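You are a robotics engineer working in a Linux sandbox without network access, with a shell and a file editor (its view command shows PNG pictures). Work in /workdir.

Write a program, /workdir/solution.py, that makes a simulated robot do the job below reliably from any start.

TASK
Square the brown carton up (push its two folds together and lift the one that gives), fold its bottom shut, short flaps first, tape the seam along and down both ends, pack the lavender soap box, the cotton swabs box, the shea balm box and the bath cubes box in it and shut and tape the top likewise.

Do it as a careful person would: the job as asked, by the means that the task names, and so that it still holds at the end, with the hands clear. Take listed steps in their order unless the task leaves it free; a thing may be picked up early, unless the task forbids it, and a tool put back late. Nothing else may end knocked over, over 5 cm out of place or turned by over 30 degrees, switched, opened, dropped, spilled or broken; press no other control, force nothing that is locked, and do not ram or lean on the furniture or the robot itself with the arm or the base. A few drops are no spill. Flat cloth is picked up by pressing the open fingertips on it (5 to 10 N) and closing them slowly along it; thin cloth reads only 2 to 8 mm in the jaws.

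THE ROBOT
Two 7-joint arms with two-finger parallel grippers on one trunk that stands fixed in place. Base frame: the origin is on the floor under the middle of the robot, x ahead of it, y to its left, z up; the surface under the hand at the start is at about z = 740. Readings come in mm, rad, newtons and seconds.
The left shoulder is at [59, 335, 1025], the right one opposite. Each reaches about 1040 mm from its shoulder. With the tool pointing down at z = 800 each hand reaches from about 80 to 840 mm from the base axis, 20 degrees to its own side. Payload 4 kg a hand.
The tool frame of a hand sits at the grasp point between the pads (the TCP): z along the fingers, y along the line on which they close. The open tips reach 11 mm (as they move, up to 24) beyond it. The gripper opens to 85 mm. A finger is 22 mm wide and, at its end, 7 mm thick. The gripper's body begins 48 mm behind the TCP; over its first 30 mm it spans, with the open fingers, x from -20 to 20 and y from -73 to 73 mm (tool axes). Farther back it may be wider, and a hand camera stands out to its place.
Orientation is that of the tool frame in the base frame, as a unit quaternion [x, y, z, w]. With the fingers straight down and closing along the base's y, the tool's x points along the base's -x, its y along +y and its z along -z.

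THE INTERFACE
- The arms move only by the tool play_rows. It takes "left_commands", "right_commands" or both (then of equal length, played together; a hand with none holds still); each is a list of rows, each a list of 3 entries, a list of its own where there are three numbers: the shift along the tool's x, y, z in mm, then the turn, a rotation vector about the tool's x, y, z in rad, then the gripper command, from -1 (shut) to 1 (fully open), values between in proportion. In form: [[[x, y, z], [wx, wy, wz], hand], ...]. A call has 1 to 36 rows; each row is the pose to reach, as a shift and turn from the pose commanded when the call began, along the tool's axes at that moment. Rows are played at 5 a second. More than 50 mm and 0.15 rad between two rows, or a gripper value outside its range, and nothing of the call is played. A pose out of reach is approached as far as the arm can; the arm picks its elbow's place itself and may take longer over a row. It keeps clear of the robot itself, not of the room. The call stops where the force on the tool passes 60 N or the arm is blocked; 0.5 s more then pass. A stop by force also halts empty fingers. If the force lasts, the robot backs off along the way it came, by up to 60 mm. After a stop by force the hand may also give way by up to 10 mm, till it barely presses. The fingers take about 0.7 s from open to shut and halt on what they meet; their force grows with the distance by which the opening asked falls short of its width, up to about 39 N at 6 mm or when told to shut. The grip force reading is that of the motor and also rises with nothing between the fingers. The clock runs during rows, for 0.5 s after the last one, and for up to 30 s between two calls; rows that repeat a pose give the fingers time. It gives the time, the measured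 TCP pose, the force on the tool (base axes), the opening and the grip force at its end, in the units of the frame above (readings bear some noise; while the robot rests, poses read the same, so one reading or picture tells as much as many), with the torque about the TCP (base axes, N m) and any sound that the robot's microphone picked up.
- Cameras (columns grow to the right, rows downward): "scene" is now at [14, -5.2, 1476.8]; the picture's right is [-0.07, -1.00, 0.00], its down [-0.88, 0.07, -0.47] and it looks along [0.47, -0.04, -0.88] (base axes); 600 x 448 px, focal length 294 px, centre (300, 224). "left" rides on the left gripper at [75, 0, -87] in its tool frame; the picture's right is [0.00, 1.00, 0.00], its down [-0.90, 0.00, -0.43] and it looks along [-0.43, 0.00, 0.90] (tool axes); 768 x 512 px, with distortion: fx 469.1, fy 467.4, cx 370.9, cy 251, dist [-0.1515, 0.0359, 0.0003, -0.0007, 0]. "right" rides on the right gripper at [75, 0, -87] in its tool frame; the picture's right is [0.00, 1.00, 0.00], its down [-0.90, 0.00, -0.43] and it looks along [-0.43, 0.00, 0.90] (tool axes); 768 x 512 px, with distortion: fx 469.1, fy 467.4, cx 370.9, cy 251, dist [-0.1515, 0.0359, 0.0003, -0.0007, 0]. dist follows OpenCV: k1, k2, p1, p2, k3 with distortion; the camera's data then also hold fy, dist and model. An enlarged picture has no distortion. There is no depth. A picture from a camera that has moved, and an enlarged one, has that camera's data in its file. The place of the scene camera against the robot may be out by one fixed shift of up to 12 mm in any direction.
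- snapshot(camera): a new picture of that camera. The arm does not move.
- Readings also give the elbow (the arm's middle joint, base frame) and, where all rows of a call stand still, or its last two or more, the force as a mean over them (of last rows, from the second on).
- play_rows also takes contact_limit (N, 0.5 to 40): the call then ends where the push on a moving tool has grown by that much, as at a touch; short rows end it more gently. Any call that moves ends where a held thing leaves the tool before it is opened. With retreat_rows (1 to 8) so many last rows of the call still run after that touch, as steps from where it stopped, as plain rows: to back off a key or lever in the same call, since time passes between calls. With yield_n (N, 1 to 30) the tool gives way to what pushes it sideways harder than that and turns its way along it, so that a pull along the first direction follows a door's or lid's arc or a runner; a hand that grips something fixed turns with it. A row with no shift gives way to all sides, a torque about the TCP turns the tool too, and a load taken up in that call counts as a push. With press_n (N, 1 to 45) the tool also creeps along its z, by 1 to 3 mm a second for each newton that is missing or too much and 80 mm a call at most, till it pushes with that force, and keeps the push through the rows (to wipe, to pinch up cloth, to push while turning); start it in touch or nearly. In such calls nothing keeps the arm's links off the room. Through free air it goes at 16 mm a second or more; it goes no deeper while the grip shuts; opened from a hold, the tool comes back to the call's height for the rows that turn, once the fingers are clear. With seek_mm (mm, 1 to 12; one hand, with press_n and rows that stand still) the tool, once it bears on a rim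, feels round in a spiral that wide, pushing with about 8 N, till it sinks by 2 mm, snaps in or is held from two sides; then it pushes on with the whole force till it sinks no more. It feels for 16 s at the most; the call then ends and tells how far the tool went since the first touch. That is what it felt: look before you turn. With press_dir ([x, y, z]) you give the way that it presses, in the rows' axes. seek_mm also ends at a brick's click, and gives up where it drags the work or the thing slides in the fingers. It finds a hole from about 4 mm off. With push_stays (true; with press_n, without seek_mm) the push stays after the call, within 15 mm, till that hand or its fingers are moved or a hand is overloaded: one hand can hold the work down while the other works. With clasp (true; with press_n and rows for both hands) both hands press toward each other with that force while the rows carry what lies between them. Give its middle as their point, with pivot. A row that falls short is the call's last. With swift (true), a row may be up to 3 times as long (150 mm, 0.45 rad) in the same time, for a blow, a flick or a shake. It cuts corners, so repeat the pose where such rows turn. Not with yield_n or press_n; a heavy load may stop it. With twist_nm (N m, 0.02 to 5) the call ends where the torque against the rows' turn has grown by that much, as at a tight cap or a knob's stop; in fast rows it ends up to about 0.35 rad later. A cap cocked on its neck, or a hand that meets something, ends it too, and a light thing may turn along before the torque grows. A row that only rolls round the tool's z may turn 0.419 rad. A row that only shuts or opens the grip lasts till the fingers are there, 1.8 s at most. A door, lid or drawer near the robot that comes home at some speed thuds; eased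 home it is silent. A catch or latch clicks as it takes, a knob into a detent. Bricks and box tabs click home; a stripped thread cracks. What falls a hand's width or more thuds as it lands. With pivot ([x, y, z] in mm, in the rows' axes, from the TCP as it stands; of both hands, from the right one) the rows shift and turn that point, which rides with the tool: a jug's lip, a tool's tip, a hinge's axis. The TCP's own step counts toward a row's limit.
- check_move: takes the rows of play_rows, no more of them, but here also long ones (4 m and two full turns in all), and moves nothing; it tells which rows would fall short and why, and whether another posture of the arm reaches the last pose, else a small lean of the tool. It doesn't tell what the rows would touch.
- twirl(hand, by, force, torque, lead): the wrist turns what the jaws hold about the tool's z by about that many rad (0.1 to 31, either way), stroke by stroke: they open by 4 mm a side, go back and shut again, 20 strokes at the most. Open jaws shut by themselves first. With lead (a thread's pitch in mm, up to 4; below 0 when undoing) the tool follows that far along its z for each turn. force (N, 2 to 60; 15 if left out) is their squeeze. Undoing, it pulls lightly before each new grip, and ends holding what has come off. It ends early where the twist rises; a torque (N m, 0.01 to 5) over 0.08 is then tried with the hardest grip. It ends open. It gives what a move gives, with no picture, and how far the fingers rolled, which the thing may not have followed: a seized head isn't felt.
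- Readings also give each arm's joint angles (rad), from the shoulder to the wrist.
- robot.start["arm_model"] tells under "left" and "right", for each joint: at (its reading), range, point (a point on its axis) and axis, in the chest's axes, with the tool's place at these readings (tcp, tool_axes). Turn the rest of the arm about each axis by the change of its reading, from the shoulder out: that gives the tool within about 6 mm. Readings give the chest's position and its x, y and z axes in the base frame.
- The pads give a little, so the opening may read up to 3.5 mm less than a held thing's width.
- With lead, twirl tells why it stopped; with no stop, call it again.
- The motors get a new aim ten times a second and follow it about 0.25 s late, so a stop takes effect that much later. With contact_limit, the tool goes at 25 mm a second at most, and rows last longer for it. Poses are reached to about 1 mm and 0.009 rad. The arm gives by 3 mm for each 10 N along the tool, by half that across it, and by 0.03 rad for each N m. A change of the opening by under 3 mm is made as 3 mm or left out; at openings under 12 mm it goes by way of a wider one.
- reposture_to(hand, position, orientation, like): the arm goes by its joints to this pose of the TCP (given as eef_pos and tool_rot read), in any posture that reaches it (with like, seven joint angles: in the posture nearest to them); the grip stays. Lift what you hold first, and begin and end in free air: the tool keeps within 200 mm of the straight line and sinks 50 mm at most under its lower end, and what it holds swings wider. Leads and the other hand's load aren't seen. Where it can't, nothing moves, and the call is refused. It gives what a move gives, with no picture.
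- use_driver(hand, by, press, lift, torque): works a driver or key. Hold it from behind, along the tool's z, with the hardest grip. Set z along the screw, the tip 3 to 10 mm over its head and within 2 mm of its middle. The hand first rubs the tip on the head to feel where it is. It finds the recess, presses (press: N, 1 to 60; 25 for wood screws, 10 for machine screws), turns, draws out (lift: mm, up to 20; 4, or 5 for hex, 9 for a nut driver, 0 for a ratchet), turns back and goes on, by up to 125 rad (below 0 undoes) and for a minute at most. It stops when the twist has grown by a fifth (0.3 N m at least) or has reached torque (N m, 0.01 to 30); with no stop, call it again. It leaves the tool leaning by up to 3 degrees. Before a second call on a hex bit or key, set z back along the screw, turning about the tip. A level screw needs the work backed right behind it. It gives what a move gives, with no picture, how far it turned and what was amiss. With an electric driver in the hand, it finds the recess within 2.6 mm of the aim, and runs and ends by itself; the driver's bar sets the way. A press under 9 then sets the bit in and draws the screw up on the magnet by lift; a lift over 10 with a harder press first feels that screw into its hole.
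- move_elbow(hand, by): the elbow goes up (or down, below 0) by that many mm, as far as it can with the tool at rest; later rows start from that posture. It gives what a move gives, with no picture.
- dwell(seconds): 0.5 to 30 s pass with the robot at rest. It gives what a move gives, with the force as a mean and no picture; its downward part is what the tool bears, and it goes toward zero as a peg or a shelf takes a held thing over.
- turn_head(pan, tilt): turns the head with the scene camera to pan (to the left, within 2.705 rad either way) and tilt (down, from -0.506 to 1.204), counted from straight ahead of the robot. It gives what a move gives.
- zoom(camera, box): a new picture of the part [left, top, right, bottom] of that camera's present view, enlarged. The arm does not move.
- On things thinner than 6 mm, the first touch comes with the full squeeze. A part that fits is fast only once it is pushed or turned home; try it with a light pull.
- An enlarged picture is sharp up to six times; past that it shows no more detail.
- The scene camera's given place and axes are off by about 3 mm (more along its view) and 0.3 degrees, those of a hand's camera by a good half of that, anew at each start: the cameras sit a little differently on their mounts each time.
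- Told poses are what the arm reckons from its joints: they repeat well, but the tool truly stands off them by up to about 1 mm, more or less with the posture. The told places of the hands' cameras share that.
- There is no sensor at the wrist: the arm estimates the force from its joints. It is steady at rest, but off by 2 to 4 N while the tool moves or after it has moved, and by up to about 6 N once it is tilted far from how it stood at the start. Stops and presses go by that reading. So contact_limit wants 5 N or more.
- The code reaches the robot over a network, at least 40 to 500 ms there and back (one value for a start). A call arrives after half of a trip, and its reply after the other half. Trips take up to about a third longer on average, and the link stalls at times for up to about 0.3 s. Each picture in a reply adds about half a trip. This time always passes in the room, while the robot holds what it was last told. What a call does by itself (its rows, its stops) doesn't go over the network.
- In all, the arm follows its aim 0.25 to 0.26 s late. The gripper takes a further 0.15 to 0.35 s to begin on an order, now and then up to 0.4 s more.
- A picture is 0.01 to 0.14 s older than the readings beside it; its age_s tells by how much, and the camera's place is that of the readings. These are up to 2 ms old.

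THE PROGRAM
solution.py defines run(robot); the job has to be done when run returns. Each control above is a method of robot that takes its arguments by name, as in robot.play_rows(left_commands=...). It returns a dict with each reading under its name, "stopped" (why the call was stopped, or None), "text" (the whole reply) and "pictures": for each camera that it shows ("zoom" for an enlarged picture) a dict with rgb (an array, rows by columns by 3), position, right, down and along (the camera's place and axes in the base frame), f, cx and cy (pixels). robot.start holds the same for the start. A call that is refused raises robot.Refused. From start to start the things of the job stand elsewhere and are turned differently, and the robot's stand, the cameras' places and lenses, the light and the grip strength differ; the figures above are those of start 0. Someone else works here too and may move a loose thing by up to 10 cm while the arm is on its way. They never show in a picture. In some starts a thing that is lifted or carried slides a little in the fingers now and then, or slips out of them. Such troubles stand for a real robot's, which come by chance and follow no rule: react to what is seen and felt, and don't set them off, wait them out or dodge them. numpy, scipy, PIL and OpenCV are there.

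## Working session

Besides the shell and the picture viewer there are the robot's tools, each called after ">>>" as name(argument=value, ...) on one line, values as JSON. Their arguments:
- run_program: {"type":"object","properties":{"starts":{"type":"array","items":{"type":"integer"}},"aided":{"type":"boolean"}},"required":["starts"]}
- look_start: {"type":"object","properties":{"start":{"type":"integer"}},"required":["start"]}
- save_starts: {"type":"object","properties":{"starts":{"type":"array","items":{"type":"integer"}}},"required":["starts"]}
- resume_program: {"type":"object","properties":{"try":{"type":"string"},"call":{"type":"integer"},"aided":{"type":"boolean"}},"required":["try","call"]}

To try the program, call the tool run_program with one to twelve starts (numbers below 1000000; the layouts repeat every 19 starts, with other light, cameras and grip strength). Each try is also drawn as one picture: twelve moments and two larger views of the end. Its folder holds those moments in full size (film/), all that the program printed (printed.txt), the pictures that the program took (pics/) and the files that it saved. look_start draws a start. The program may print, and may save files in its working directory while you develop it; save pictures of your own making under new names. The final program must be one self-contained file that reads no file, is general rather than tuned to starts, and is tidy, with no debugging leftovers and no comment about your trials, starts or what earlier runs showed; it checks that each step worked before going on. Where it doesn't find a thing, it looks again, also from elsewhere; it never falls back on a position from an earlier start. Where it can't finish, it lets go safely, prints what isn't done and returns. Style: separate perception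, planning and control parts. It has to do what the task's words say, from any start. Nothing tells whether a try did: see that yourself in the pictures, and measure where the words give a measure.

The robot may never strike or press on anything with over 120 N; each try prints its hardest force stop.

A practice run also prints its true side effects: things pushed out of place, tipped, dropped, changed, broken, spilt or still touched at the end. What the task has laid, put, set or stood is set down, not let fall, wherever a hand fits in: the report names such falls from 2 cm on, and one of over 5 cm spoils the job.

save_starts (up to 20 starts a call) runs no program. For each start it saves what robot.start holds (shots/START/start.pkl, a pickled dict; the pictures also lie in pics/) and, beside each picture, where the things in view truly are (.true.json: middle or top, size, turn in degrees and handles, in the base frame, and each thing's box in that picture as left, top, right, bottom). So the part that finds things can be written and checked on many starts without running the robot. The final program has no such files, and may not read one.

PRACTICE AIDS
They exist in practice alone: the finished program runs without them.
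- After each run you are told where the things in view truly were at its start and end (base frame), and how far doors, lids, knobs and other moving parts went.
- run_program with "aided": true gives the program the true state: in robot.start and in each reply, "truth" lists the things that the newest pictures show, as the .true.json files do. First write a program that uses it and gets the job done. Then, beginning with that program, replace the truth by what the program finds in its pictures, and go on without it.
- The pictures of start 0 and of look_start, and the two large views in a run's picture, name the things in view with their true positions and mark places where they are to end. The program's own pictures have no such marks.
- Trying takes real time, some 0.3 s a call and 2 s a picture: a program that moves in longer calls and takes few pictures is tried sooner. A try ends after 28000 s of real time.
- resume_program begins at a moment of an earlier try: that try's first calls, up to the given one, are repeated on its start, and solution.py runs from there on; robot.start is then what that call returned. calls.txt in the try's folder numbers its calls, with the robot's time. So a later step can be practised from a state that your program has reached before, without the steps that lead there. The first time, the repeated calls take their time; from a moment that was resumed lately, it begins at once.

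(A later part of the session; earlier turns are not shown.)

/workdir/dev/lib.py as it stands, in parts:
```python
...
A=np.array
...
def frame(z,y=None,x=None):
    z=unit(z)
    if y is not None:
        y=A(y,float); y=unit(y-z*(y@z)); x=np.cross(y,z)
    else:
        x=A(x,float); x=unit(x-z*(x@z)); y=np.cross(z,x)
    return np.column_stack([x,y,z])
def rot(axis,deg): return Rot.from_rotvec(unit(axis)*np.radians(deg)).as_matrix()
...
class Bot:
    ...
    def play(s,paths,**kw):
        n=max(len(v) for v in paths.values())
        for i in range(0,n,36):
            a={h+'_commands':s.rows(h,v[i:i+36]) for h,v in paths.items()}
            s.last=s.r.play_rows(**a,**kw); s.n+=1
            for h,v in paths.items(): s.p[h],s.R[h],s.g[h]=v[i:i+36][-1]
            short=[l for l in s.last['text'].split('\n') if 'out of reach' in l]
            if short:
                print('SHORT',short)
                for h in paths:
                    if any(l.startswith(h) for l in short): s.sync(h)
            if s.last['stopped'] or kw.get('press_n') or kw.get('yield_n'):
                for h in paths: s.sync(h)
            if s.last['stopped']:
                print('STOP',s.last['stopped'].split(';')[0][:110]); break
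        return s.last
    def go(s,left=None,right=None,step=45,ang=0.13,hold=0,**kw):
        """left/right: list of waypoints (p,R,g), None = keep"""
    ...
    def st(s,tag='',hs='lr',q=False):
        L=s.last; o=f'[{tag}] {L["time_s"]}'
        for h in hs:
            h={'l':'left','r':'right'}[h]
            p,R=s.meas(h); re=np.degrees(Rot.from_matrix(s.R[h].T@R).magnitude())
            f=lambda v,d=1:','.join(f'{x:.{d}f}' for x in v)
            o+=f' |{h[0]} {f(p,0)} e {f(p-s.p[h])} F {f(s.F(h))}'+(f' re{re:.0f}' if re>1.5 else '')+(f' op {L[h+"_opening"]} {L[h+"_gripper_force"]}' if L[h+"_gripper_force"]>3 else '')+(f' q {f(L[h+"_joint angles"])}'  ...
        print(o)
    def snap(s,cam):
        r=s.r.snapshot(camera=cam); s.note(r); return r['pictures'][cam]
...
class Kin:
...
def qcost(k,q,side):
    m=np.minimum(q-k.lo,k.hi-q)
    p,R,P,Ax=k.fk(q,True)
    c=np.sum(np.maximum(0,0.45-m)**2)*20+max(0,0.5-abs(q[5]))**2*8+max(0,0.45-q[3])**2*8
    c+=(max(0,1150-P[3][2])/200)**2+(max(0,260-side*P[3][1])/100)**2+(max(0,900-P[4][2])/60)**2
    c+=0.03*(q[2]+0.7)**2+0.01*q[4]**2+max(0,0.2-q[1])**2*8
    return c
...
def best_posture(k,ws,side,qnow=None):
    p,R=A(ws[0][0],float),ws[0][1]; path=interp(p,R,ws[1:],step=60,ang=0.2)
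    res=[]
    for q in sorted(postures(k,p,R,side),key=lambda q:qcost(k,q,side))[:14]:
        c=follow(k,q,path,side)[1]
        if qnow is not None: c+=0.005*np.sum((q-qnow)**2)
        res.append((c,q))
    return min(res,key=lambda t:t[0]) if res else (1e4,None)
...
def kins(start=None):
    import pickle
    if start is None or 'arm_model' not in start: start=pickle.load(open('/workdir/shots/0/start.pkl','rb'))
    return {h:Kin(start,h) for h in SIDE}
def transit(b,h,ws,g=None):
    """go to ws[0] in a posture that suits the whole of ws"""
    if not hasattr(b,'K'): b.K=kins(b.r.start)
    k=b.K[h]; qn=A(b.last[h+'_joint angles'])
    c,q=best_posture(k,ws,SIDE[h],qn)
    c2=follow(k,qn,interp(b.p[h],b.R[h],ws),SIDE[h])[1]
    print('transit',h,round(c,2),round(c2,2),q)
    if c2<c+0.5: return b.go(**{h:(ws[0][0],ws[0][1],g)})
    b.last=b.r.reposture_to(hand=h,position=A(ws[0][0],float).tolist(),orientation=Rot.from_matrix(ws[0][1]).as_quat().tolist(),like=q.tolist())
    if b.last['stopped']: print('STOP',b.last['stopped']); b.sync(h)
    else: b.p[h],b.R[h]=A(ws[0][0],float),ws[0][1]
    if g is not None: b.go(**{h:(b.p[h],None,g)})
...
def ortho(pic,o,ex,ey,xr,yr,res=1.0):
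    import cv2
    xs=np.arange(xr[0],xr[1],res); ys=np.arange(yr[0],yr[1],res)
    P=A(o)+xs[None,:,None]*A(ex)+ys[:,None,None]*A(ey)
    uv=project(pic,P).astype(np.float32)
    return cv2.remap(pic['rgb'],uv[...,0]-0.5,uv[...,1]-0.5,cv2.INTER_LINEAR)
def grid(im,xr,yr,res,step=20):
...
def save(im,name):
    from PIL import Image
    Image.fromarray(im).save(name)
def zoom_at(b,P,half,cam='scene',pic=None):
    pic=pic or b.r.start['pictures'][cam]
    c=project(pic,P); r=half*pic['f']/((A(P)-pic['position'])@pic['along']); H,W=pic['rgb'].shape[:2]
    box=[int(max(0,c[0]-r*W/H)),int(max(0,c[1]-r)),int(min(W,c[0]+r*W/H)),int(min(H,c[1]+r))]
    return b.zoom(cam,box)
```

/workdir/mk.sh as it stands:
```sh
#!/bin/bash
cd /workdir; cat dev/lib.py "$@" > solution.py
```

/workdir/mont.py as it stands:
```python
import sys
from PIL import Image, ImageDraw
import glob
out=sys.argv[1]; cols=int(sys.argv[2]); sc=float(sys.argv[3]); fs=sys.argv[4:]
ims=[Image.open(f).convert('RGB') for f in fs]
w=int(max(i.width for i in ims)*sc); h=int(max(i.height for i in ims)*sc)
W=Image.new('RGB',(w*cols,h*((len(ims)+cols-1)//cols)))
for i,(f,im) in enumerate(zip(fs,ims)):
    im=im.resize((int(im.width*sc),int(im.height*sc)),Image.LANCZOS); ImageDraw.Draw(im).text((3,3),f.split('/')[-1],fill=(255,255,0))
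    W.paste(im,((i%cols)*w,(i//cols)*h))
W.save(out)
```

View /workdir/v/a.png

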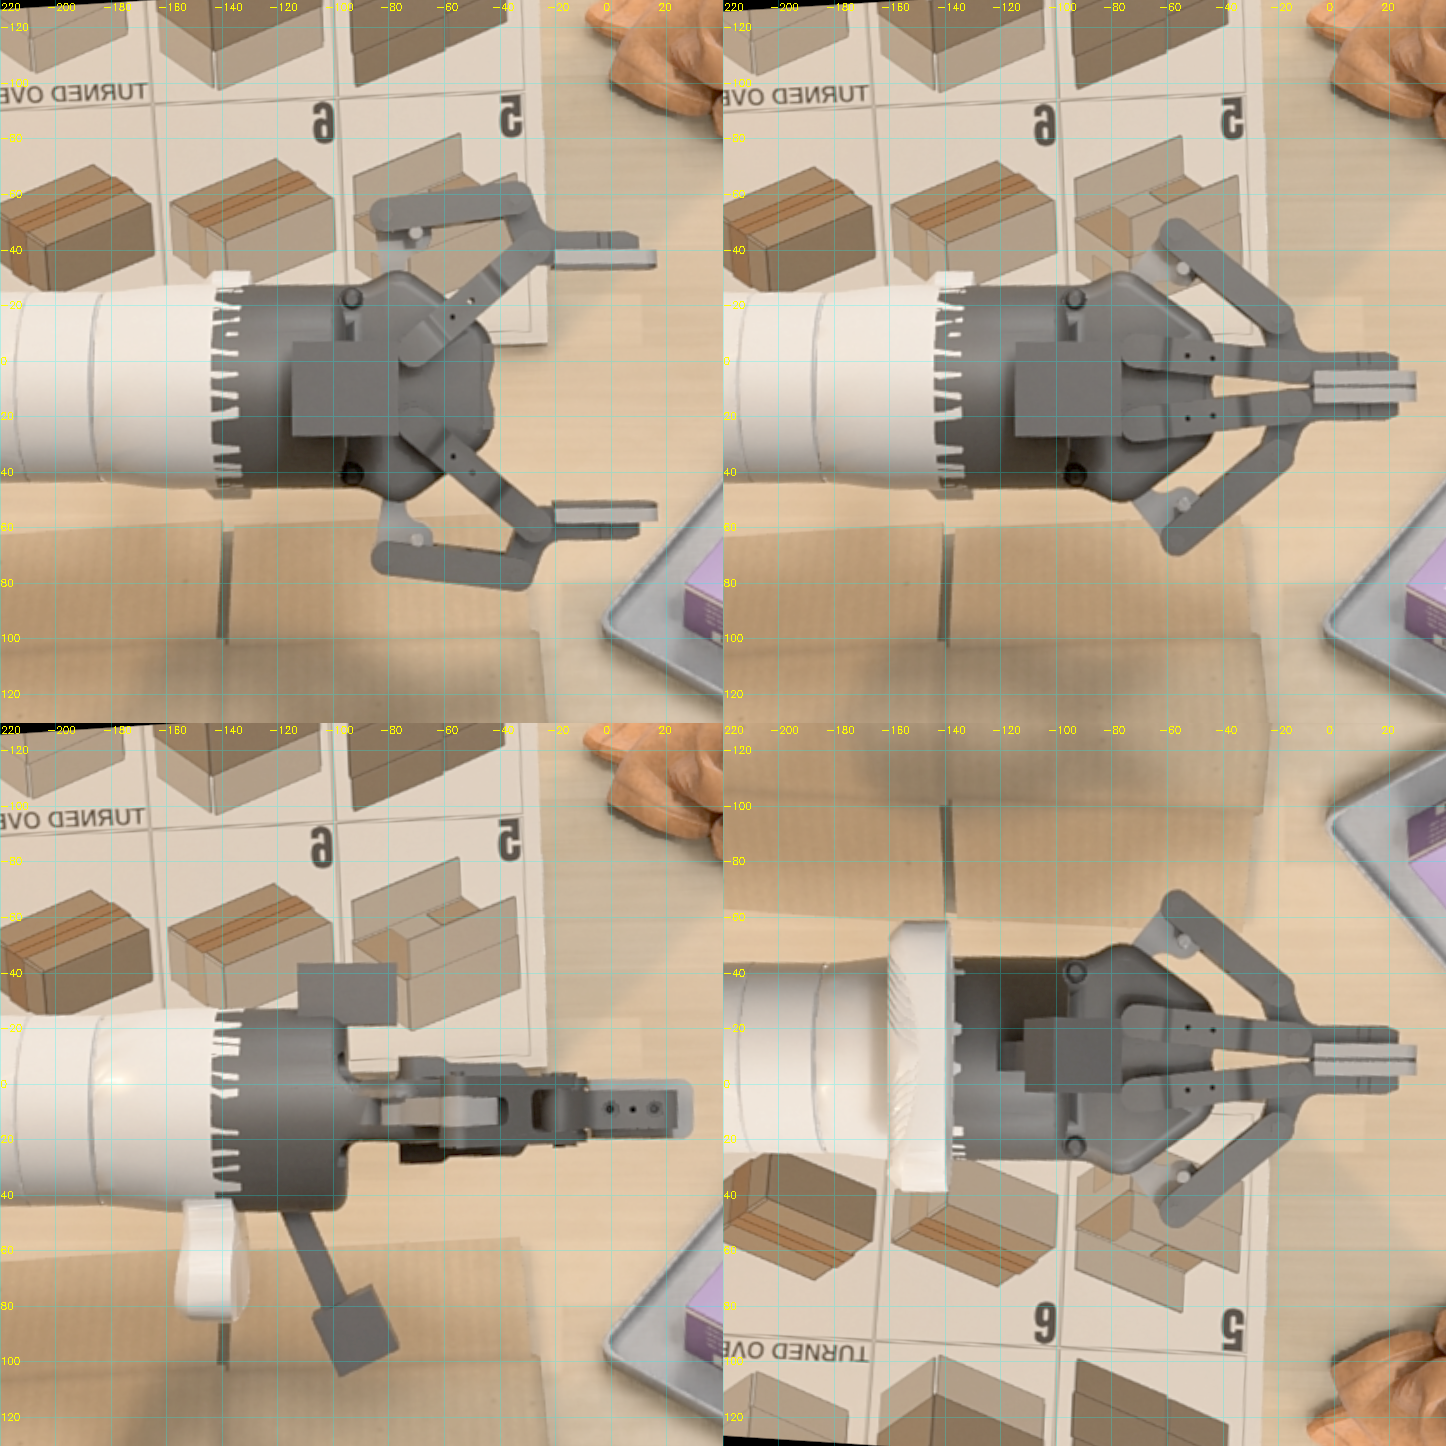

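```bash
cd /workdir; cat > dev/util.py <<'E'
exec(open('/workdir/dev/lib.py').read())
from PIL import Image
import glob,pickle,cv2
def load(f):
    d=json.load(open(f.replace('.png','.json'))); d={k:(A(v) if isinstance(v,list) else v) for k,v in d.items()}
    d['rgb']=A(Image.open(f).convert('RGB')); return d
def ray(pic,uv):
    uv=A(uv,float).reshape(-1,1,2)
    K=A([[pic['f'],0,pic['cx']],[0,pic.get('fy',pic['f']),pic['cy']],[0,0,1]])
    n=cv2.undistortPointsIter(uv,K,A(pic.get('dist',[0]*5),float),None,None,(3,30,1e-9))[:,0]
    return n[:,:1]*pic['right']+n[:,1:]*pic['down']+pic['along']
E
cat > dev/t.py <<'E'
exec(open('dev/util.py').read())
a=np.radians(-2); ex=A([np.cos(a),np.sin(a),0]); ey=np.cross(Z,ex)
o=A([545,-559,0.])
ims=[]
xr=(-170,170); yr=(-80,80)
for f,z in (('004',795),('004',787),('004',742)):
    ims.append(grid(ortho(load(f'runs/004_start0/pics/{f}_right.png'),o+Z*z,ex,ey,xr,yr,0.4),xr,yr,0.4))
L=np.vstack(ims)
xr=(95,170); yr=(-75,-5); ims=[]
for f,z in (('006',795),('009',795),('021',795)):
    ims.append(grid(ortho(load(f'runs/004_start0/pics/{f}_right.png'),o+Z*z,ex,ey,xr,yr,0.175),xr,yr,0.175,10)[:400])
save(np.hstack([L,np.vstack(ims)]),'v/a.png')
p=load('runs/004_start0/pics/019_right.png'); print(p['position'])
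E
python3 dev/t.py
```

```text
[ 543.8 -269.7  872.3]
```

View /workdir/v/a.png

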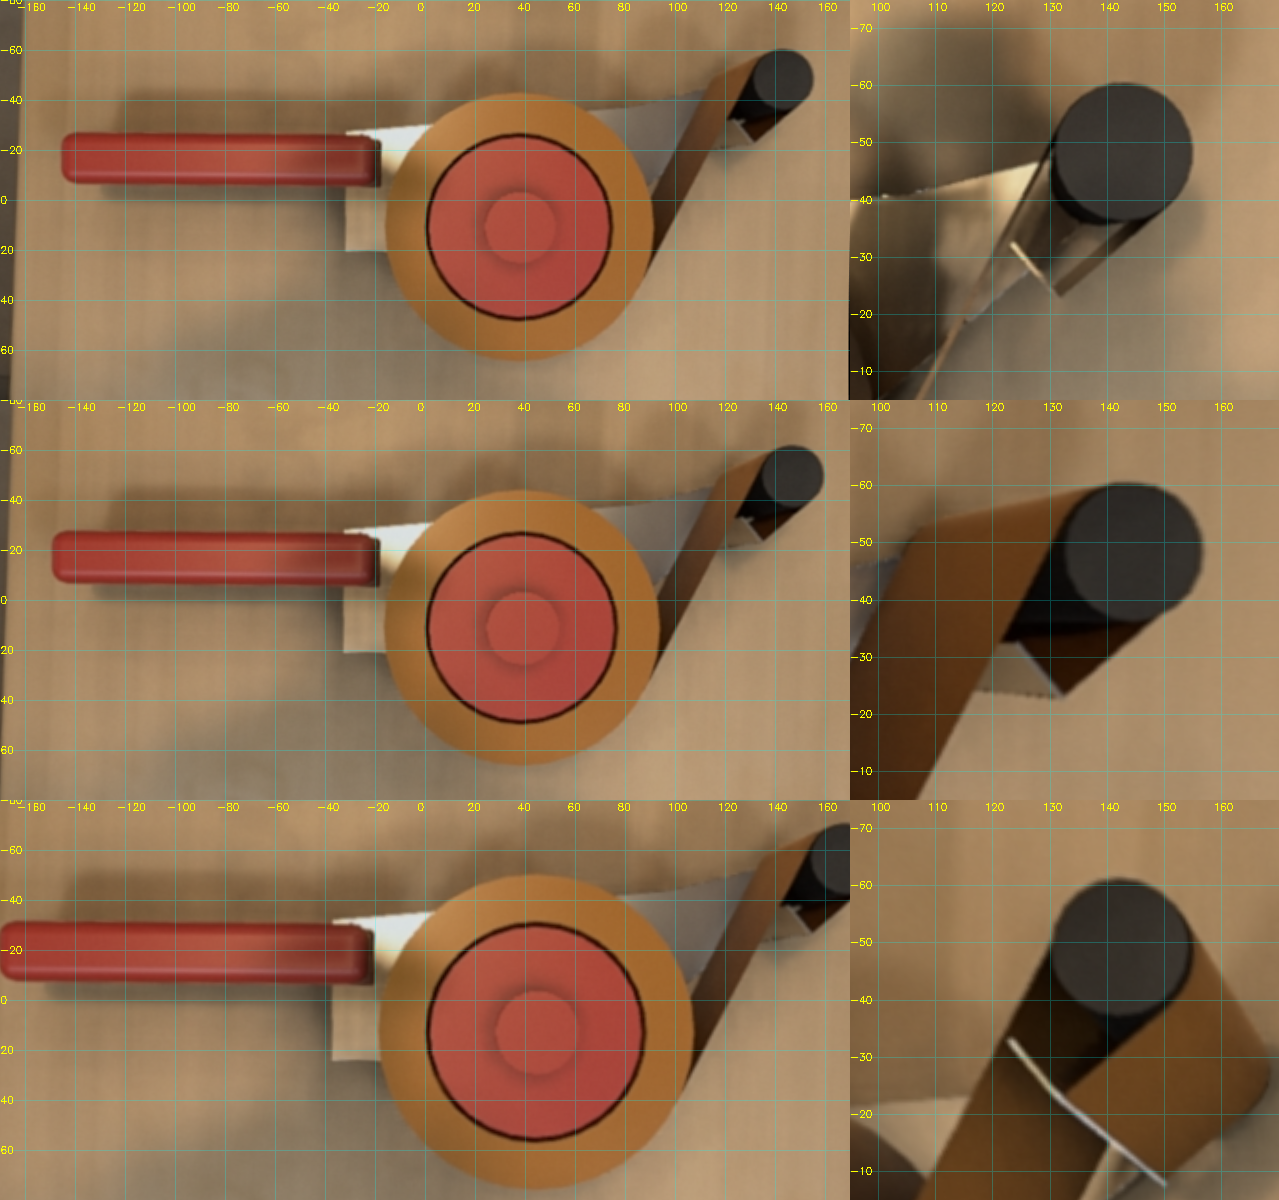

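```bash
cd /workdir; mkdir -p dev/state
python3 - <<'E'
s=open('dev/lib.py').read()
s=s.replace("""        s.n=0
""","""        s.n=0; s.mem={}
        import pickle,os
        if os.path.exists(s.key()): s.p,s.R,s.g,s.mem=pickle.load(open(s.key(),'rb')); print('state restored')
    def key(s): return '/workdir/dev/state/%s_%s_%s.pkl'%(s.last['time_s'],s.last['left_eef_pos'][0],s.last['right_eef_pos'][1])
    def keep(s):
        import pickle
        pickle.dump((s.p,s.R,s.g,s.mem),open(s.key(),'wb'))
""")
s=s.replace("[:110]); break\n        return s.last","[:110]); break\n        s.keep()\n        return s.last")
s+='''
def gun_tool(roller,gx,gz,grip=(-45,-16.5,6),cam=1):
    """tool pose for roller centre, gun axes"""
    gy=np.cross(gz,gx); G=np.column_stack([gx,gy,gz])
    return A(roller)+G@(A(grip)-A([142.5,-48.5,0])),frame(-gz,x=cam*gx)
def gun_axes(s,psi):
    """s travel dir; handle leans psi deg from vertical toward s"""
    t=np.radians(psi); gx=-(np.cos(t)*Z+np.sin(t)*s); gz=np.cross(Z,s)
    return gx,gz
'''
open('dev/lib.py','w').write(s)
E
cat > dev/e5.py <<'E'
def run(robot):
    b=Bot(robot)
    a=np.radians(-1.6); gx=A([np.cos(a),np.sin(a),0]); gy=np.cross(Z,gx); c=A([545,-559,769.])
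    roller=c+142.5*gx-48.5*gy
    p,R=gun_tool(roller,gx,Z)
    s=-X
    print(gun_axes(s,0))
    w=[gun_tool(A([630,-300,z]),*gun_axes(s,0)) for z in (900,765)]
    transit(b,'left',[(A([500,-60,900.]),frame([0,-0.5,-1],x=Y)),(A([500,-90,765.]),frame([0,-0.5,-1],x=Y))],1)
    b.go(left=(A([500,-90,790.]),)); b.go(left=(A([500,-90,750.]),),contact_limit=12); b.st()
    transit(b,'right',[(p+Z*150,R),(p,R),(p+Z*250,R)]+w,0.3)
    b.go(right=(p,R)); b.st('pre',q=True)
    b.go(right=(p,R,-1),hold=4); b.st('grip'); b.snap('right')
    b.go(right=(p+Z*250,R),step=20,hold=3); b.st('lift'); print(b.last['right_torque']); b.snap('right'); print(b.T.get('red tape gun'))
    b.go(right=w[0],step=25,ang=0.08,hold=3); b.st('up',q=True); print(b.last['right_torque']); b.snap('scene'); print(b.T.get('red tape gun'))
    b.go(right=gun_tool(A([630,-300,780]),*gun_axes(s,0)),hold=3); b.st('near')
    b.go(right=gun_tool(A([630,-300,750]),*gun_axes(s,0)),contact_limit=8,step=5); b.st('touch'); print(b.last['text'])
    zoom_at(b,[570,-300,800],130)
    for i in range(5):
        b.go(right=(b.p['right']+s*25,),step=5,hold=2); b.st(i); print(b.last['right_torque'])
    print(b.last['text'])
    zoom_at(b,[570,-300,800],130); print(b.T.keys())
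E
./mk.sh dev/e5.py
```

```text
(no output)
```

>>> run_program(starts=[0], aided=true)

```text
start 0: the program ran to its end; ended at 39 s after 21 calls; force stops 0; side effects: care carton left is still touched; care carton left bottom is still touched; picture: runs/011_start0/film.png
truly, at the start (base frame, mm): brown carton middle [529.0, -145.0, 742.0], turned -95.0 degrees; lavender soap box middle [592.0, 80.0, 761.0], turned 34.0 degrees; brown carton inside top [484.0, -141.0, 818.0], turned -95.0 degrees; cotton swabs box middle [592.0, 238.0, 764.0], turned 34.0 degrees; shea balm box middle [666.0, 131.0, 764.0], turned 34.0 degrees; bath cubes box middle [518.0, 187.0, 762.0], turned 34.0 degrees; grey goods tray middle [592.0, 159.0, 746.0], turned 34.0 degrees; brown carton left wall middle [532.0, -110.0, 748.0], turned to 2.0 degrees (shut 90.0, open 0.0); brown carton back wall middle [515.0, -294.0, 751.0], turned to 178.0 degrees (shut 90.0, open 0.0); brown carton front bottom flap middle [440.0, -136.0, 742.0], turned to 0.0 degrees (shut 90.0, open 0.0); brown carton left bottom flap middle [448.0, -102.0, 748.0], turned to 0.0 degrees (shut 90.0, open 0.0); brown carton back bottom flap middle [426.0, -286.0, 751.0], turned to 0.0 degrees (shut 90.0, open 0.0); brown carton front top flap middle [617.0, -153.0, 742.0], turned to 0.0 degrees (shut 90.0, open 0.0); brown carton left top flap middle [617.0, -118.0, 748.0], turned to 0.0 degrees (shut 90.0, open 0.0); brown carton back top flap middle [603.0, -303.0, 751.0], turned to 0.0 degrees (shut 90.0, open 0.0); carton leaflet middle [877.0, -251.0, 873.0], turned -92.0 degrees
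truly, at the end (base frame, mm): brown carton middle [529.0, -145.0, 742.0], turned -95.0 degrees; lavender soap box middle [592.0, 80.0, 761.0], turned 34.0 degrees; brown carton inside top [485.0, -141.0, 818.0], turned -95.0 degrees; cotton swabs box middle [592.0, 238.0, 764.0], turned 34.0 degrees; shea balm box middle [666.0, 131.0, 764.0], turned 34.0 degrees; bath cubes box middle [518.0, 187.0, 762.0], turned 34.0 degrees; brown carton left wall middle [532.0, -110.0, 748.0], turned to 2.0 degrees (shut 90.0, open 0.0); brown carton left bottom flap middle [448.0, -102.0, 748.0], turned to 0.4 degrees (shut 90.0, open 0.0); brown carton front bottom flap middle [440.0, -137.0, 742.0], turned to -0.0 degrees (shut 90.0, open 0.0); brown carton left top flap middle [617.0, -118.0, 748.0], turned to 0.0 degrees (shut 90.0, open 0.0); brown carton front top flap middle [617.0, -154.0, 742.0], turned to -0.0 degrees (shut 90.0, open 0.0); brown carton back wall middle [515.0, -294.0, 751.0], turned to 178.0 degrees (shut 90.0, open 0.0); brown carton back bottom flap middle [426.0, -286.0, 751.0], turned to 0.0 degrees (shut 90.0, open 0.0); brown carton back top flap middle [603.0, -303.0, 751.0], turned to 0.0 degrees (shut 90.0, open 0.0); brown carton right bottom flap middle [427.0, -321.0, 744.0], turned to -0.0 degrees (shut 90.0, open 0.0); grey goods tray middle [592.0, 159.0, 746.0], turned 34.0 degrees
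truly, parts that move: brown carton left wall turns from 90 (shut) to 0 (open) degrees: 2 at the start, 2 to 2 on the way, 2 at the end; brown carton back wall turns from 90 (shut) to 0 (open) degrees: 178 at the start, 178 to 178 on the way, 178 at the end; brown carton front bottom flap turns from 90 (shut) to 0 (open) degrees: 0 at the start, 0 to 0 on the way, -0 at the end; brown carton left bottom flap turns from 90 (shut) to 0 (open) degrees: 0 at the start, 0 to 0.4 on the way, 0.4 at the end; brown carton back bottom flap turns from 90 (shut) to 0 (open) degrees: 0 at the start, 0 to 0 on the way, 0 at the end; brown carton front top flap turns from 90 (shut) to 0 (open) degrees: 0 at the start, 0 to 0 on the way, -0 at the end; brown carton left top flap turns from 90 (shut) to 0 (open) degrees: 0 at the start, 0 to 0 on the way, 0 at the end; brown carton back top flap turns from 90 (shut) to 0 (open) degrees: 0 at the start, 0 to 0 on the way, 0 at the end
1.3, 1.3]
right_torque: [0.03, 0.34, -0.01]
right_opening: 0.0
right_gripper_force: 22.0
right_joint angles: [-0.62, 1.326, -2.178, 1.567, 1.272, 2.049, 3.06]
right_elbow: [383.0, -579.0, 1132.1]
right hand out of reach, approached as far as the arm can: row 2 (row 2: joint 6, 7 at its end (1 is at the shoulder); short by 6.0 mm and 0.052 rad)
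right joints allow a turn about the tool's z of: [6.283, 0.0]
chest position: [-0.1, -0.2, 1025.0]
chest axes: [[1.0, 0.0, 0.0], [0.0, 1.0, 0.0], [0.0, 0.0, 1.0]]
head pan, tilt: [-0.075, 1.079]
[0] 30.9 |l 500,-90,764 e -0.1,-0.1,0.1 F -0.1,0.3,1.6 |r 483,-315,1003 e 0.5,-0.2,-0.4 F 2.4,-1.4,-0.6 op 0.0 22.5
[0.37, 0.49, -0.12]
[1] 32.9 |l 500,-90,764 e -0.1,-0.1,0.1 F -0.1,0.4,1.6 |r 458,-315,1003 e 0.0,-0.2,-0.3 F 1.3,-1.7,-0.4 op 0.0 21.7
[0.33, 0.25, -0.05]
[2] 34.9 |l 500,-90,764 e -0.1,-0.2,0.1 F 0.0,0.3,1.6 |r 433,-315,1003 e 0.4,-0.3,-0.5 F 2.5,-0.1,0.7 op 0.0 21.9
[0.1, 0.42, -0.15]
[3] 37.0 |l 500,-90,764 e 0.0,-0.2,0.1 F -0.1,0.3,1.5 |r 407,-315,1003 e -0.5,-0.1,-0.4 F 0.9,-0.8,0.2 op 0.0 22.0
[0.19, 0.27, -0.1]
[4] 39.0 |l 500,-90,764 e 0.0,-0.2,0.1 F 0.0,0.2,1.5 |r 383,-316,1004 e 0.0,-0.8,0.1 F 1.3,-0.8,0.4 op 0.0 22.2
[0.24, 0.22, -0.02]
time_s: 39.0
left_eef_pos: [500.2, -90.2, 763.8]
left_tool_rot: [0.69, 0.687, -0.162, 0.161]
left_ft_force: [0.0, 0.2, 1.5]
left_mean force: [-0.01, 0.22, 1.56]
left_torque: [-0.13, 0.12, 0.14]
left_opening: 85.0
left_gripper_force: 0.7
left_joint angles: [0.168, 1.044, -0.717, 1.559, 0.469, 0.463, -2.473]
left_elbow: [418.2, 277.1, 1239.9]
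right_eef_pos: [382.9, -315.5, 1003.8]
right_tool_rot: [-0.494, 0.868, 0.032, 0.045]
right_ft_force: [1.3, -0.8, 0.4]
right_mean force: [1.19, -0.8, 0.4]
right_torque: [0.24, 0.22, -0.02]
right_opening: 0.0
right_gripper_force: 22.2
right_joint angles: [-0.843, 1.182, -2.194, 1.929, 0.965, 1.845, 2.845]
right_elbow: [306.1, -629.1, 1189.0]
right joints allow a turn about the tool's z of: [6.283, -0.349]
chest position: [-0.1, -0.2, 1025.0]
chest axes: [[1.0, 0.0, 0.0], [0.0, 1.0, 0.0], [0.0, 0.0, 1.0]]
head pan, tilt: [-0.075, 1.079]
dict_keys(['brown carton', 'lavender soap box', 'brown carton inside', 'cotton swabs box', 'shea balm box', 'bath cubes box', 'brown carton left wall', 'brown carton left bottom flap', 'brown carton front bottom flap', 'brown carton left top flap', 'brown carton front top flap', 'brown carton back wall', 'brown carton back bottom flap', 'brown carton back top flap', 'grey goods tray', 'red tape gun'])
```

```bash
cd /workdir; R=$(ls -d runs/* | tail -1); grep -v "^left_\|^right_\|^chest\|^head" $R/printed.txt | cut -c1-260; python3 mont.py v/a.png 3 0.9 $(ls $R/pics/*.png | tail -n +4)
```

```text
(array([-0., -0., -1.]), array([ 0., -1.,  0.]))
transit left 0.14 1000.0 [-0.   0.9 -1.   1.5  0.5  0.7 -2.5]
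STOP stopped in row 1 (left hand): the force on the tool changed by as much as was asked
[] 19.7 |l 500,-90,764 e 0.0,0.0,0.0 F 0.0,1.1,2.2 |r 507,-195,1049 e 0.0,0.0,0.0 F -0.6,-0.5,0.4
transit right 1000.03 1000.0 [-0.5  0.6 -0.1  1.5  0.   1.1  0.5]
SHORT ['right hand out of reach, approached as far as the arm can: row 8 (row 8: joint 6, 7 at its end (1 is at the shoulder); short by 3.0 mm and 0.035 rad)']
SHORT ['right hand out of reach, approached as far as the arm can: row 1 (row 1: joint 6, 7 at its end (1 is at the shoulder); short by 19.0 mm and 0.122 rad)']
[pre] 23.1 |l 500,-90,764 e -0.1,-0.2,0.1 F -0.3,0.4,1.6 q 0.2,1.0,-0.7,1.6,0.5,0.5,-2.5 |r 503,-319,1008 e 0.0,0.0,0.0 F 2.1,-2.2,1.3 q -0.6,1.2,-2.1,1.5,1.2,2.0,3.1
SHORT ['right hand out of reach, approached as far as the arm can: row 1 (row 1: joint 6, 7 at its end (1 is at the shoulder); short by 19.0 mm and 0.122 rad)']
[grip] 24.4 |l 500,-90,764 e -0.1,-0.2,0.1 F -0.3,0.3,1.6 |r 502,-318,1006 e 0.0,0.0,0.0 F 1.9,-2.5,0.8 op 0.0 22.0
SHORT ['right hand out of reach, approached as far as the arm can: row 1 (row 1: joint 6, 7 at its end (1 is at the shoulder); short by 15.0 mm and 0.122 rad)']
[lift] 25.5 |l 500,-90,764 e -0.1,-0.2,0.1 F -0.3,0.3,1.7 |r 502,-319,1005 e 0.0,0.0,0.0 F 1.2,-1.8,0.9 op 0.0 21.9
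[0.42, 0.31, -0.04]
{'name': 'red tape gun', 'centre': [545.0, -559.0, 769.0], 'size': [307.0, 125.0, 58.0], 'yaw': -2.0, 'tilt': 0, 'foot_top_z': [740.0, 798.0], 'handles': [[451.0, -574.0, 769.0]]}
SHORT ['right hand out of reach, approached as far as the arm can: row 1 (row 1: joint 6, 7 at its end (1 is at the shoulder); short by 6.0 mm and 0.035 rad)']
[up] 26.5 |l 500,-90,764 e -0.1,-0.2,0.1 F -0.1,0.0,1.5 q 0.2,1.0,-0.7,1.6,0.5,0.5,-2.5 |r 504,-318,1007 e 0.0,0.0,0.0 F 0.9,-1.0,-0.1 op 0.0 22.0 q -0.6,1.3,-2.1,1.6,1.2,2.1,3.1
[0.17, 0.14, -0.13]
{'name': 'red tape gun', 'centre': [545.0, -559.0, 769.0], 'size': [307.0, 125.0, 58.0], 'yaw': -2.0, 'tilt': 0, 'foot_top_z': [740.0, 798.0], 'handles': [[451.0, -574.0, 769.0]]}
SHORT ['right hand out of reach, approached as far as the arm can: row 1 (row 1: joint 6, 7 at its end (1 is at the shoulder); short by 11.0 mm and 0.105 rad)']
[near] 27.6 |l 500,-90,764 e -0.1,-0.2,0.1 F -0.1,0.0,1.5 |r 505,-316,1006 e 0.0,0.0,0.0 F 0.8,-0.7,0.6 op 0.0 22.3
SHORT ['right hand out of reach, approached as far as the arm can: row 2 (row 2: joint 6, 7 at its end (1 is at the shoulder); short by 6.0 mm and 0.052 rad)']
[touch] 28.6 |l 500,-90,764 e -0.1,-0.1,0.1 F -0.2,0.1,1.6 |r 508,-315,1004 e 0.0,0.0,0.0 F 1.4,-1.3,1.3 op 0.0 22.0
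time_s: 28.6
right hand out of reach, approached as far as the arm can: row 2 (row 2: joint 6, 7 at its end (1 is at the shoulder); short by 6.0 mm and 0.052 rad)
right joints allow a turn about the tool's z of: [6.283, 0.0]
[0] 30.9 |l 500,-90,764 e -0.1,-0.1,0.1 F -0.1,0.3,1.6 |r 483,-315,1003 e 0.5,-0.2,-0.4 F 2.4,-1.4,-0.6 op 0.0 22.5
[0.37, 0.49, -0.12]
[1] 32.9 |l 500,-90,764 e -0.1,-0.1,0.1 F -0.1,0.4,1.6 |r 458,-315,1003 e 0.0,-0.2,-0.3 F 1.3,-1.7,-0.4 op 0.0 21.7
[0.33, 0.25, -0.05]
[2] 34.9 |l 500,-90,764 e -0.1,-0.2,0.1 F 0.0,0.3,1.6 |r 433,-315,1003 e 0.4,-0.3,-0.5 F 2.5,-0.1,0.7 op 0.0 21.9
[0.1, 0.42, -0.15]
[3] 37.0 |l 500,-90,764 e 0.0,-0.2,0.1 F -0.1,0.3,1.5 |r 407,-315,1003 e -0.5,-0.1,-0.4 F 0.9,-0.8,0.2 op 0.0 22.0
[0.19, 0.27, -0.1]
[4] 39.0 |l 500,-90,764 e 0.0,-0.2,0.1 F 0.0,0.2,1.5 |r 383,-316,1004 e 0.0,-0.8,0.1 F 1.3,-0.8,0.4 op 0.0 22.2
[0.24, 0.22, -0.02]
time_s: 39.0
right joints allow a turn about the tool's z of: [6.283, -0.349]
dict_keys(['brown carton', 'lavender soap box', 'brown carton inside', 'cotton swabs box', 'shea balm box', 'bath cubes box', 'brown carton left wall', 'brown carton left bottom flap', 'brown carton front bottom flap', 'brown carton left top flap', 'brown cart
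```

View /workdir/v/a.png

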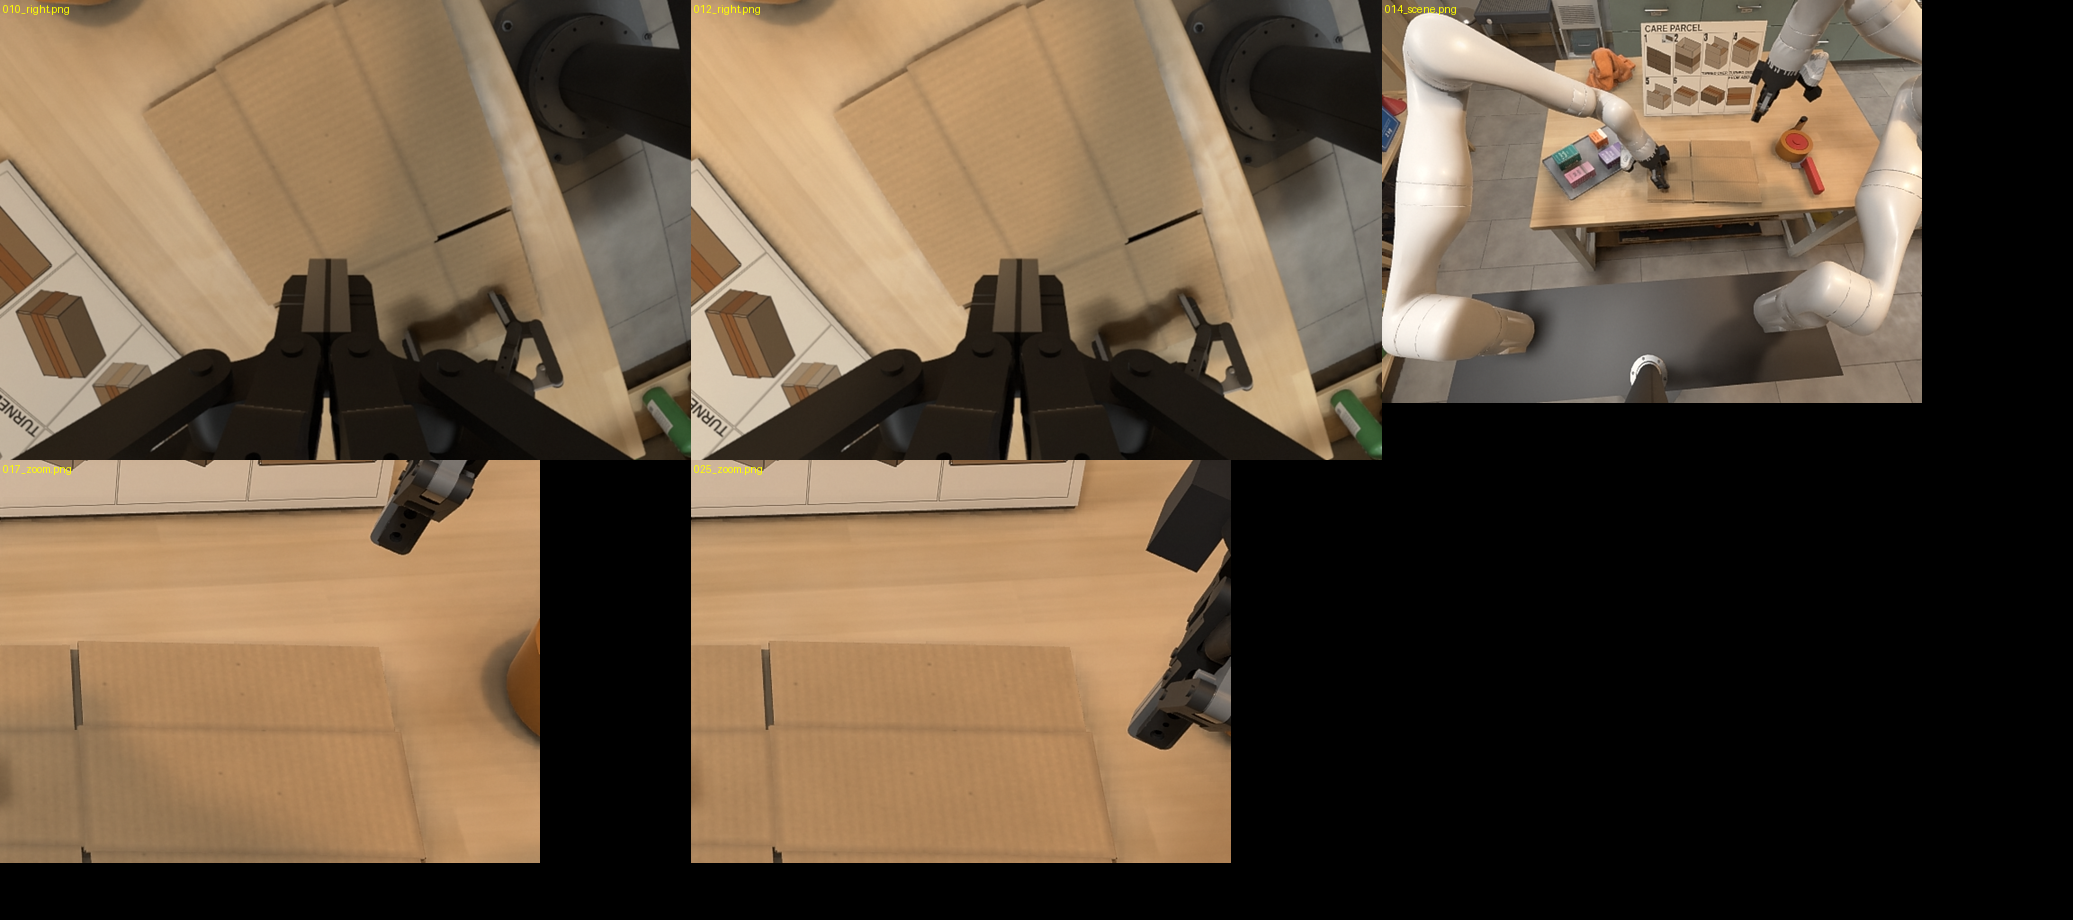

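```bash
cd /workdir; cat > dev/t.py <<'E'
exec(open('dev/util.py').read())
import time
K=kins()
# gun & table positions in all starts
for i in range(19):
    S=pickle.load(open(f'shots/{i}/start.pkl','rb')); print(i,S['chest position'],S['left_eef_pos'],S['right_eef_pos'],S['head pan, tilt'],S['pictures']['scene']['f'],S['pictures']['left']['f'],S['pictures']['right']['f'], np.round(S['arm_model']['right']['point'][1]))
def gt(roller,gx,gz,beta,cam):
    p,R=gun_tool(roller,gx,gz,cam=cam)
    return p,rot(np.cross(gz,gx),-beta)@R
k=K['right']
for beta in (0,30):
  for az in (90,112,135,157,180):
    out=[]
    for c in ([400,-200],[500,-200]):
      for H in (105,180):
        s=A([np.cos(np.radians(az)),np.sin(np.radians(az)),0]); C=A(c+[740+H])
        ws=[gt(C+a*s+z*Z,*gun_axes(s,psi),beta,1) for a,z,psi in ((-125,-50,-45),(-125,12,-30),(-80,12,0),(100,12,20),(125,0,60),(125,-50,65),(125,-50,25))]
        cst,q=best_posture(k,ws,-1); out.append(round(cst,2))
    print(beta,az,out,q)
E
time python3 dev/t.py
```

```text
0 [-0.1, -0.2, 1025.0] [504.7, 201.1, 1011.3] [507.3, -194.8, 1048.9] [-0.075, 1.079] 294.3 469.1 469.1 [  59. -335.    0.]
1 [-0.2, -0.2, 1024.8] [486.8, 241.3, 1072.2] [437.0, -143.8, 1059.8] [-0.01, 1.038] 235.5 469.1 469.1 [  60. -335.    0.]
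2 [0.1, 0.0, 1024.8] [524.2, 142.0, 976.9] [504.7, -201.9, 996.3] [-0.007, 1.042] 266.3 469.1 469.1 [  59. -335.    0.]
3 [0.2, -0.1, 1024.7] [506.9, 337.4, 1024.1] [435.6, -147.9, 1067.3] [0.04, 0.997] 224.4 469.1 469.1 [  60. -335.    0.]
4 [-0.1, 0.0, 1025.0] [503.2, 203.9, 1049.1] [490.0, -313.3, 1056.5] [-0.162, 1.134] 255.5 469.1 469.1 [  57. -334.    0.]
5 [0.0, 0.3, 1024.6] [443.2, 122.6, 1067.0] [477.5, -257.6, 1011.5] [0.016, 0.937] 258.8 469.1 469.1 [  58. -335.    0.]
6 [0.0, -0.0, 1025.0] [513.5, 263.2, 1051.9] [491.4, -233.0, 988.5] [0.089, 0.958] 257.1 469.1 469.1 [  58. -335.    0.]
7 [0.2, -0.0, 1024.8] [476.8, 260.7, 1051.5] [518.7, -162.5, 1022.1] [0.164, 1.115] 283.8 469.1 469.1 [  60. -335.    0.]
8 [-0.1, 0.0, 1024.8] [458.3, 38.0, 992.4] [517.1, -354.6, 989.0] [-0.243, 1.119] 274.3 469.1 469.1 [  63. -335.    0.]
9 [0.1, 0.0, 1024.6] [515.8, 169.9, 1014.8] [494.9, -314.5, 1045.3] [0.003, 0.988] 239.1 469.1 469.1 [  57. -334.    0.]
10 [-0.0, -0.0, 1024.7] [507.3, 296.2, 1017.7] [522.9, -149.3, 985.7] [0.024, 1.077] 247.5 469.1 469.1 [  60. -335.    0.]
11 [0.1, 0.1, 1024.7] [533.3, 104.1, 1019.6] [484.5, -246.5, 1003.7] [-0.115, 0.96] 228.4 469.1 469.1 [  58. -335.    0.]
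12 [-0.1, 0.2, 1024.8] [513.3, 178.6, 1046.5] [536.5, -354.9, 1018.1] [-0.173, 1.087] 292.6 469.1 469.1 [  63. -335.    0.]
13 [-0.2, -0.1, 1024.7] [433.0, 156.3, 1068.3] [486.3, -242.6, 1049.0] [-0.119, 1.005] 234.5 469.1 469.1 [  58. -335.    0.]
14 [0.0, 0.1, 1024.9] [566.4, 306.8, 989.1] [438.7, -138.4, 1080.6] [-0.003, 0.974] 277.0 469.1 469.1 [  60. -335.    0.]
15 [0.1, 0.0, 1024.9] [445.6, 114.9, 1053.9] [495.1, -225.0, 977.1] [-0.024, 0.96] 272.5 469.1 469.1 [  58. -335.    0.]
16 [0.1, 0.0, 1024.7] [492.0, 232.6, 1071.5] [521.2, -153.1, 1035.7] [0.0, 1.063] 262.9 469.1 469.1 [  60. -335.    0.]
17 [0.0, 0.2, 1024.7] [442.3, 124.5, 1041.9] [489.3, -392.1, 1053.2] [-0.197, 0.874] 276.2 469.1 469.1 [  63. -335.    0.]
18 [-0.1, 0.0, 1024.8] [494.2, 227.8, 1020.5] [525.9, -135.8, 1017.4] [0.054, 0.99] 295.8 469.1 469.1 [  60. -335.    0.]
0 90 [10000.0, 10000.0, 10000.0, 10000.0] None
0 112 [1000.0, 1000.0, 1000.0, 1000.0] [-1.2  1.  -0.6  2.2  1.2 -1.1  2.5]
0 135 [1000.0, 1000.0, 1000.0, 1000.0] [-1.   1.1 -0.7  1.6 -1.3  1.  -1.3]
0 157 [1000.0, 1000.0, 1000.0, 1000.0] [-0.7  1.3 -0.6  1.  -1.   1.3 -1.8]
0 180 [1000.0, 1000.0, 10000.0, 10000.0] None
30 90 [1000.0, np.float64(42.27), np.float64(8.69), np.float64(8.33)] [-1.   0.5  0.1  2.3 -1.6  1.2 -1.2]
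30 112 [1000.0, np.float64(16.28), np.float64(8.43), np.float64(16.38)] [-1.4  1.8 -2.   1.7 -2.  -0.9 -0.3]
30 135 [1000.0, 1000.0, 1000.0, 1000.0] [-0.9  1.2 -0.9  1.1 -0.5  1.2 -2.2]
30 157 [1000.0, 1000.0, 10000.0, 10000.0] None
30 180 [10000.0, 10000.0, 10000.0, 10000.0] None
real	0m6.501s
user	0m6.572s
sys	0m0.088s
```

```bash
cd /workdir; python3 - <<'E'
s=open('dev/lib.py').read()
s=s.replace("c=np.sum(np.maximum(0,0.45-m)**2)*20+max(0,0.5-abs(q[5]))**2*8+max(0,0.45-q[3])**2*8",
"""sv=np.linalg.svd(np.vstack([np.cross(Ax,p-P).T/300,Ax.T]),compute_uv=False)[-1]
    c=np.sum(np.maximum(0,0.35-m)**2)*20+max(0,0.3-sv)**2*40""")
s=s.replace("    if c2<c+0.5: return","    if c>100: raise RuntimeError('no posture')\n    if c2<c+0.5: return")
open('dev/lib.py','w').write(s)
E
cat > dev/t.py <<'E'
exec(open('dev/util.py').read())
from multiprocessing import Pool
K=kins()
def gt(roller,gx,gz,beta,cam):
    p,R=gun_tool(roller,gx,gz,cam=cam)
    return p,rot(np.cross(gz,gx),-beta)@R
k=K['right']
def job(a):
    beta,az=a
    out=[]
    for c in ([380,-100],[380,-220],[500,-100],[500,-220]):
      for H in (105,180):
        s=A([np.cos(np.radians(az)),np.sin(np.radians(az)),0]); C=A(c+[740+H])
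        best=1e4
        for cam in (1,-1):
            ws=[gt(C+a*s+z*Z,*gun_axes(s,psi),beta,cam) for a,z,psi in ((-125,-50,-10),(-125,12,-10),(-80,12,10),(100,12,20),(125,0,55),(125,-50,55),(125,-50,30))]
            cst,q=best_posture(k,ws,-1); best=min(best,cst)
        out.append(min(99,best))
    return beta,az,out
for r in Pool(2).map(job,[(b,a) for b in (0,25,45,60) for a in (45,68,90,112,135,157,180,202)]): print(r[0],r[1],A(r[2]))
E
time python3 dev/t.py
```

```text
0 45 [11.  10.3 99.  99.  99.  99.  99.  99. ]
0 68 [99 99 99 99 99 99 99 99]
0 90 [99 99 99 99 99 99 99 99]
0 112 [99 99 99 99 99 99 99 99]
0 135 [99 99 99 99 99 99 99 99]
0 157 [99 99 99 99 99 99 99 99]
0 180 [99.  99.  99.  99.  99.  99.   1.   1.1]
0 202 [ 1.6  1.7  0.   0.  99.  99.  99.  99. ]
25 45 [99 99 99 99 99 99 99 99]
25 68 [99 99 99 99 99 99 99 99]
25 90 [99 99 99 99 99 99 99 99]
25 112 [99.  99.  99.  99.   6.1  4.5 99.   8.8]
25 135 [99.  14.6 99.  99.  99.   3.6 99.  99. ]
25 157 [99 99 99 99 99 99 99 99]
25 180 [99 99 99 99 99 99 99 99]
25 202 [99.  99.   0.4  0.3 99.  99.  99.  99. ]
45 45 [99 99 99 99 99 99 99 99]
45 68 [99 99 99 99 99 99 99 99]
45 90 [99.  23.9 99.  15.6 10.8 11.8  5.6  5.5]
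45 112 [ 9.6 14.1 12.3  8.2  6.4  5.1  4.   2.8]
45 135 [10.6  6.6 99.  19.   4.   2.2 99.   5.6]
45 157 [99.   5.9 99.  99.  99.  99.  99.  99. ]
45 180 [99 99 99 99 99 99 99 99]
45 202 [99.  99.   1.5  0.9 99.  99.  99.  99. ]
60 45 [99 99 99 99 99 99 99 99]
60 68 [99 99 99 99 99 99 99 99]
60 90 [99.  99.  20.2 17.3 99.  99.   6.6  7. ]
60 112 [20.7 17.4  6.7 10.   7.4  6.7  4.   3. ]
60 135 [4.9 3.4 9.8 4.  4.3 2.6 2.6 1.2]
60 157 [ 4.6  2.2 99.  14.5  3.2  1.4 99.  99. ]
60 180 [99 99 99 99 99 99 99 99]
60 202 [99.  99.  99.   1.6 99.  99.  99.  99. ]
real	0m41.865s
user	1m15.711s
sys	0m0.063s
```

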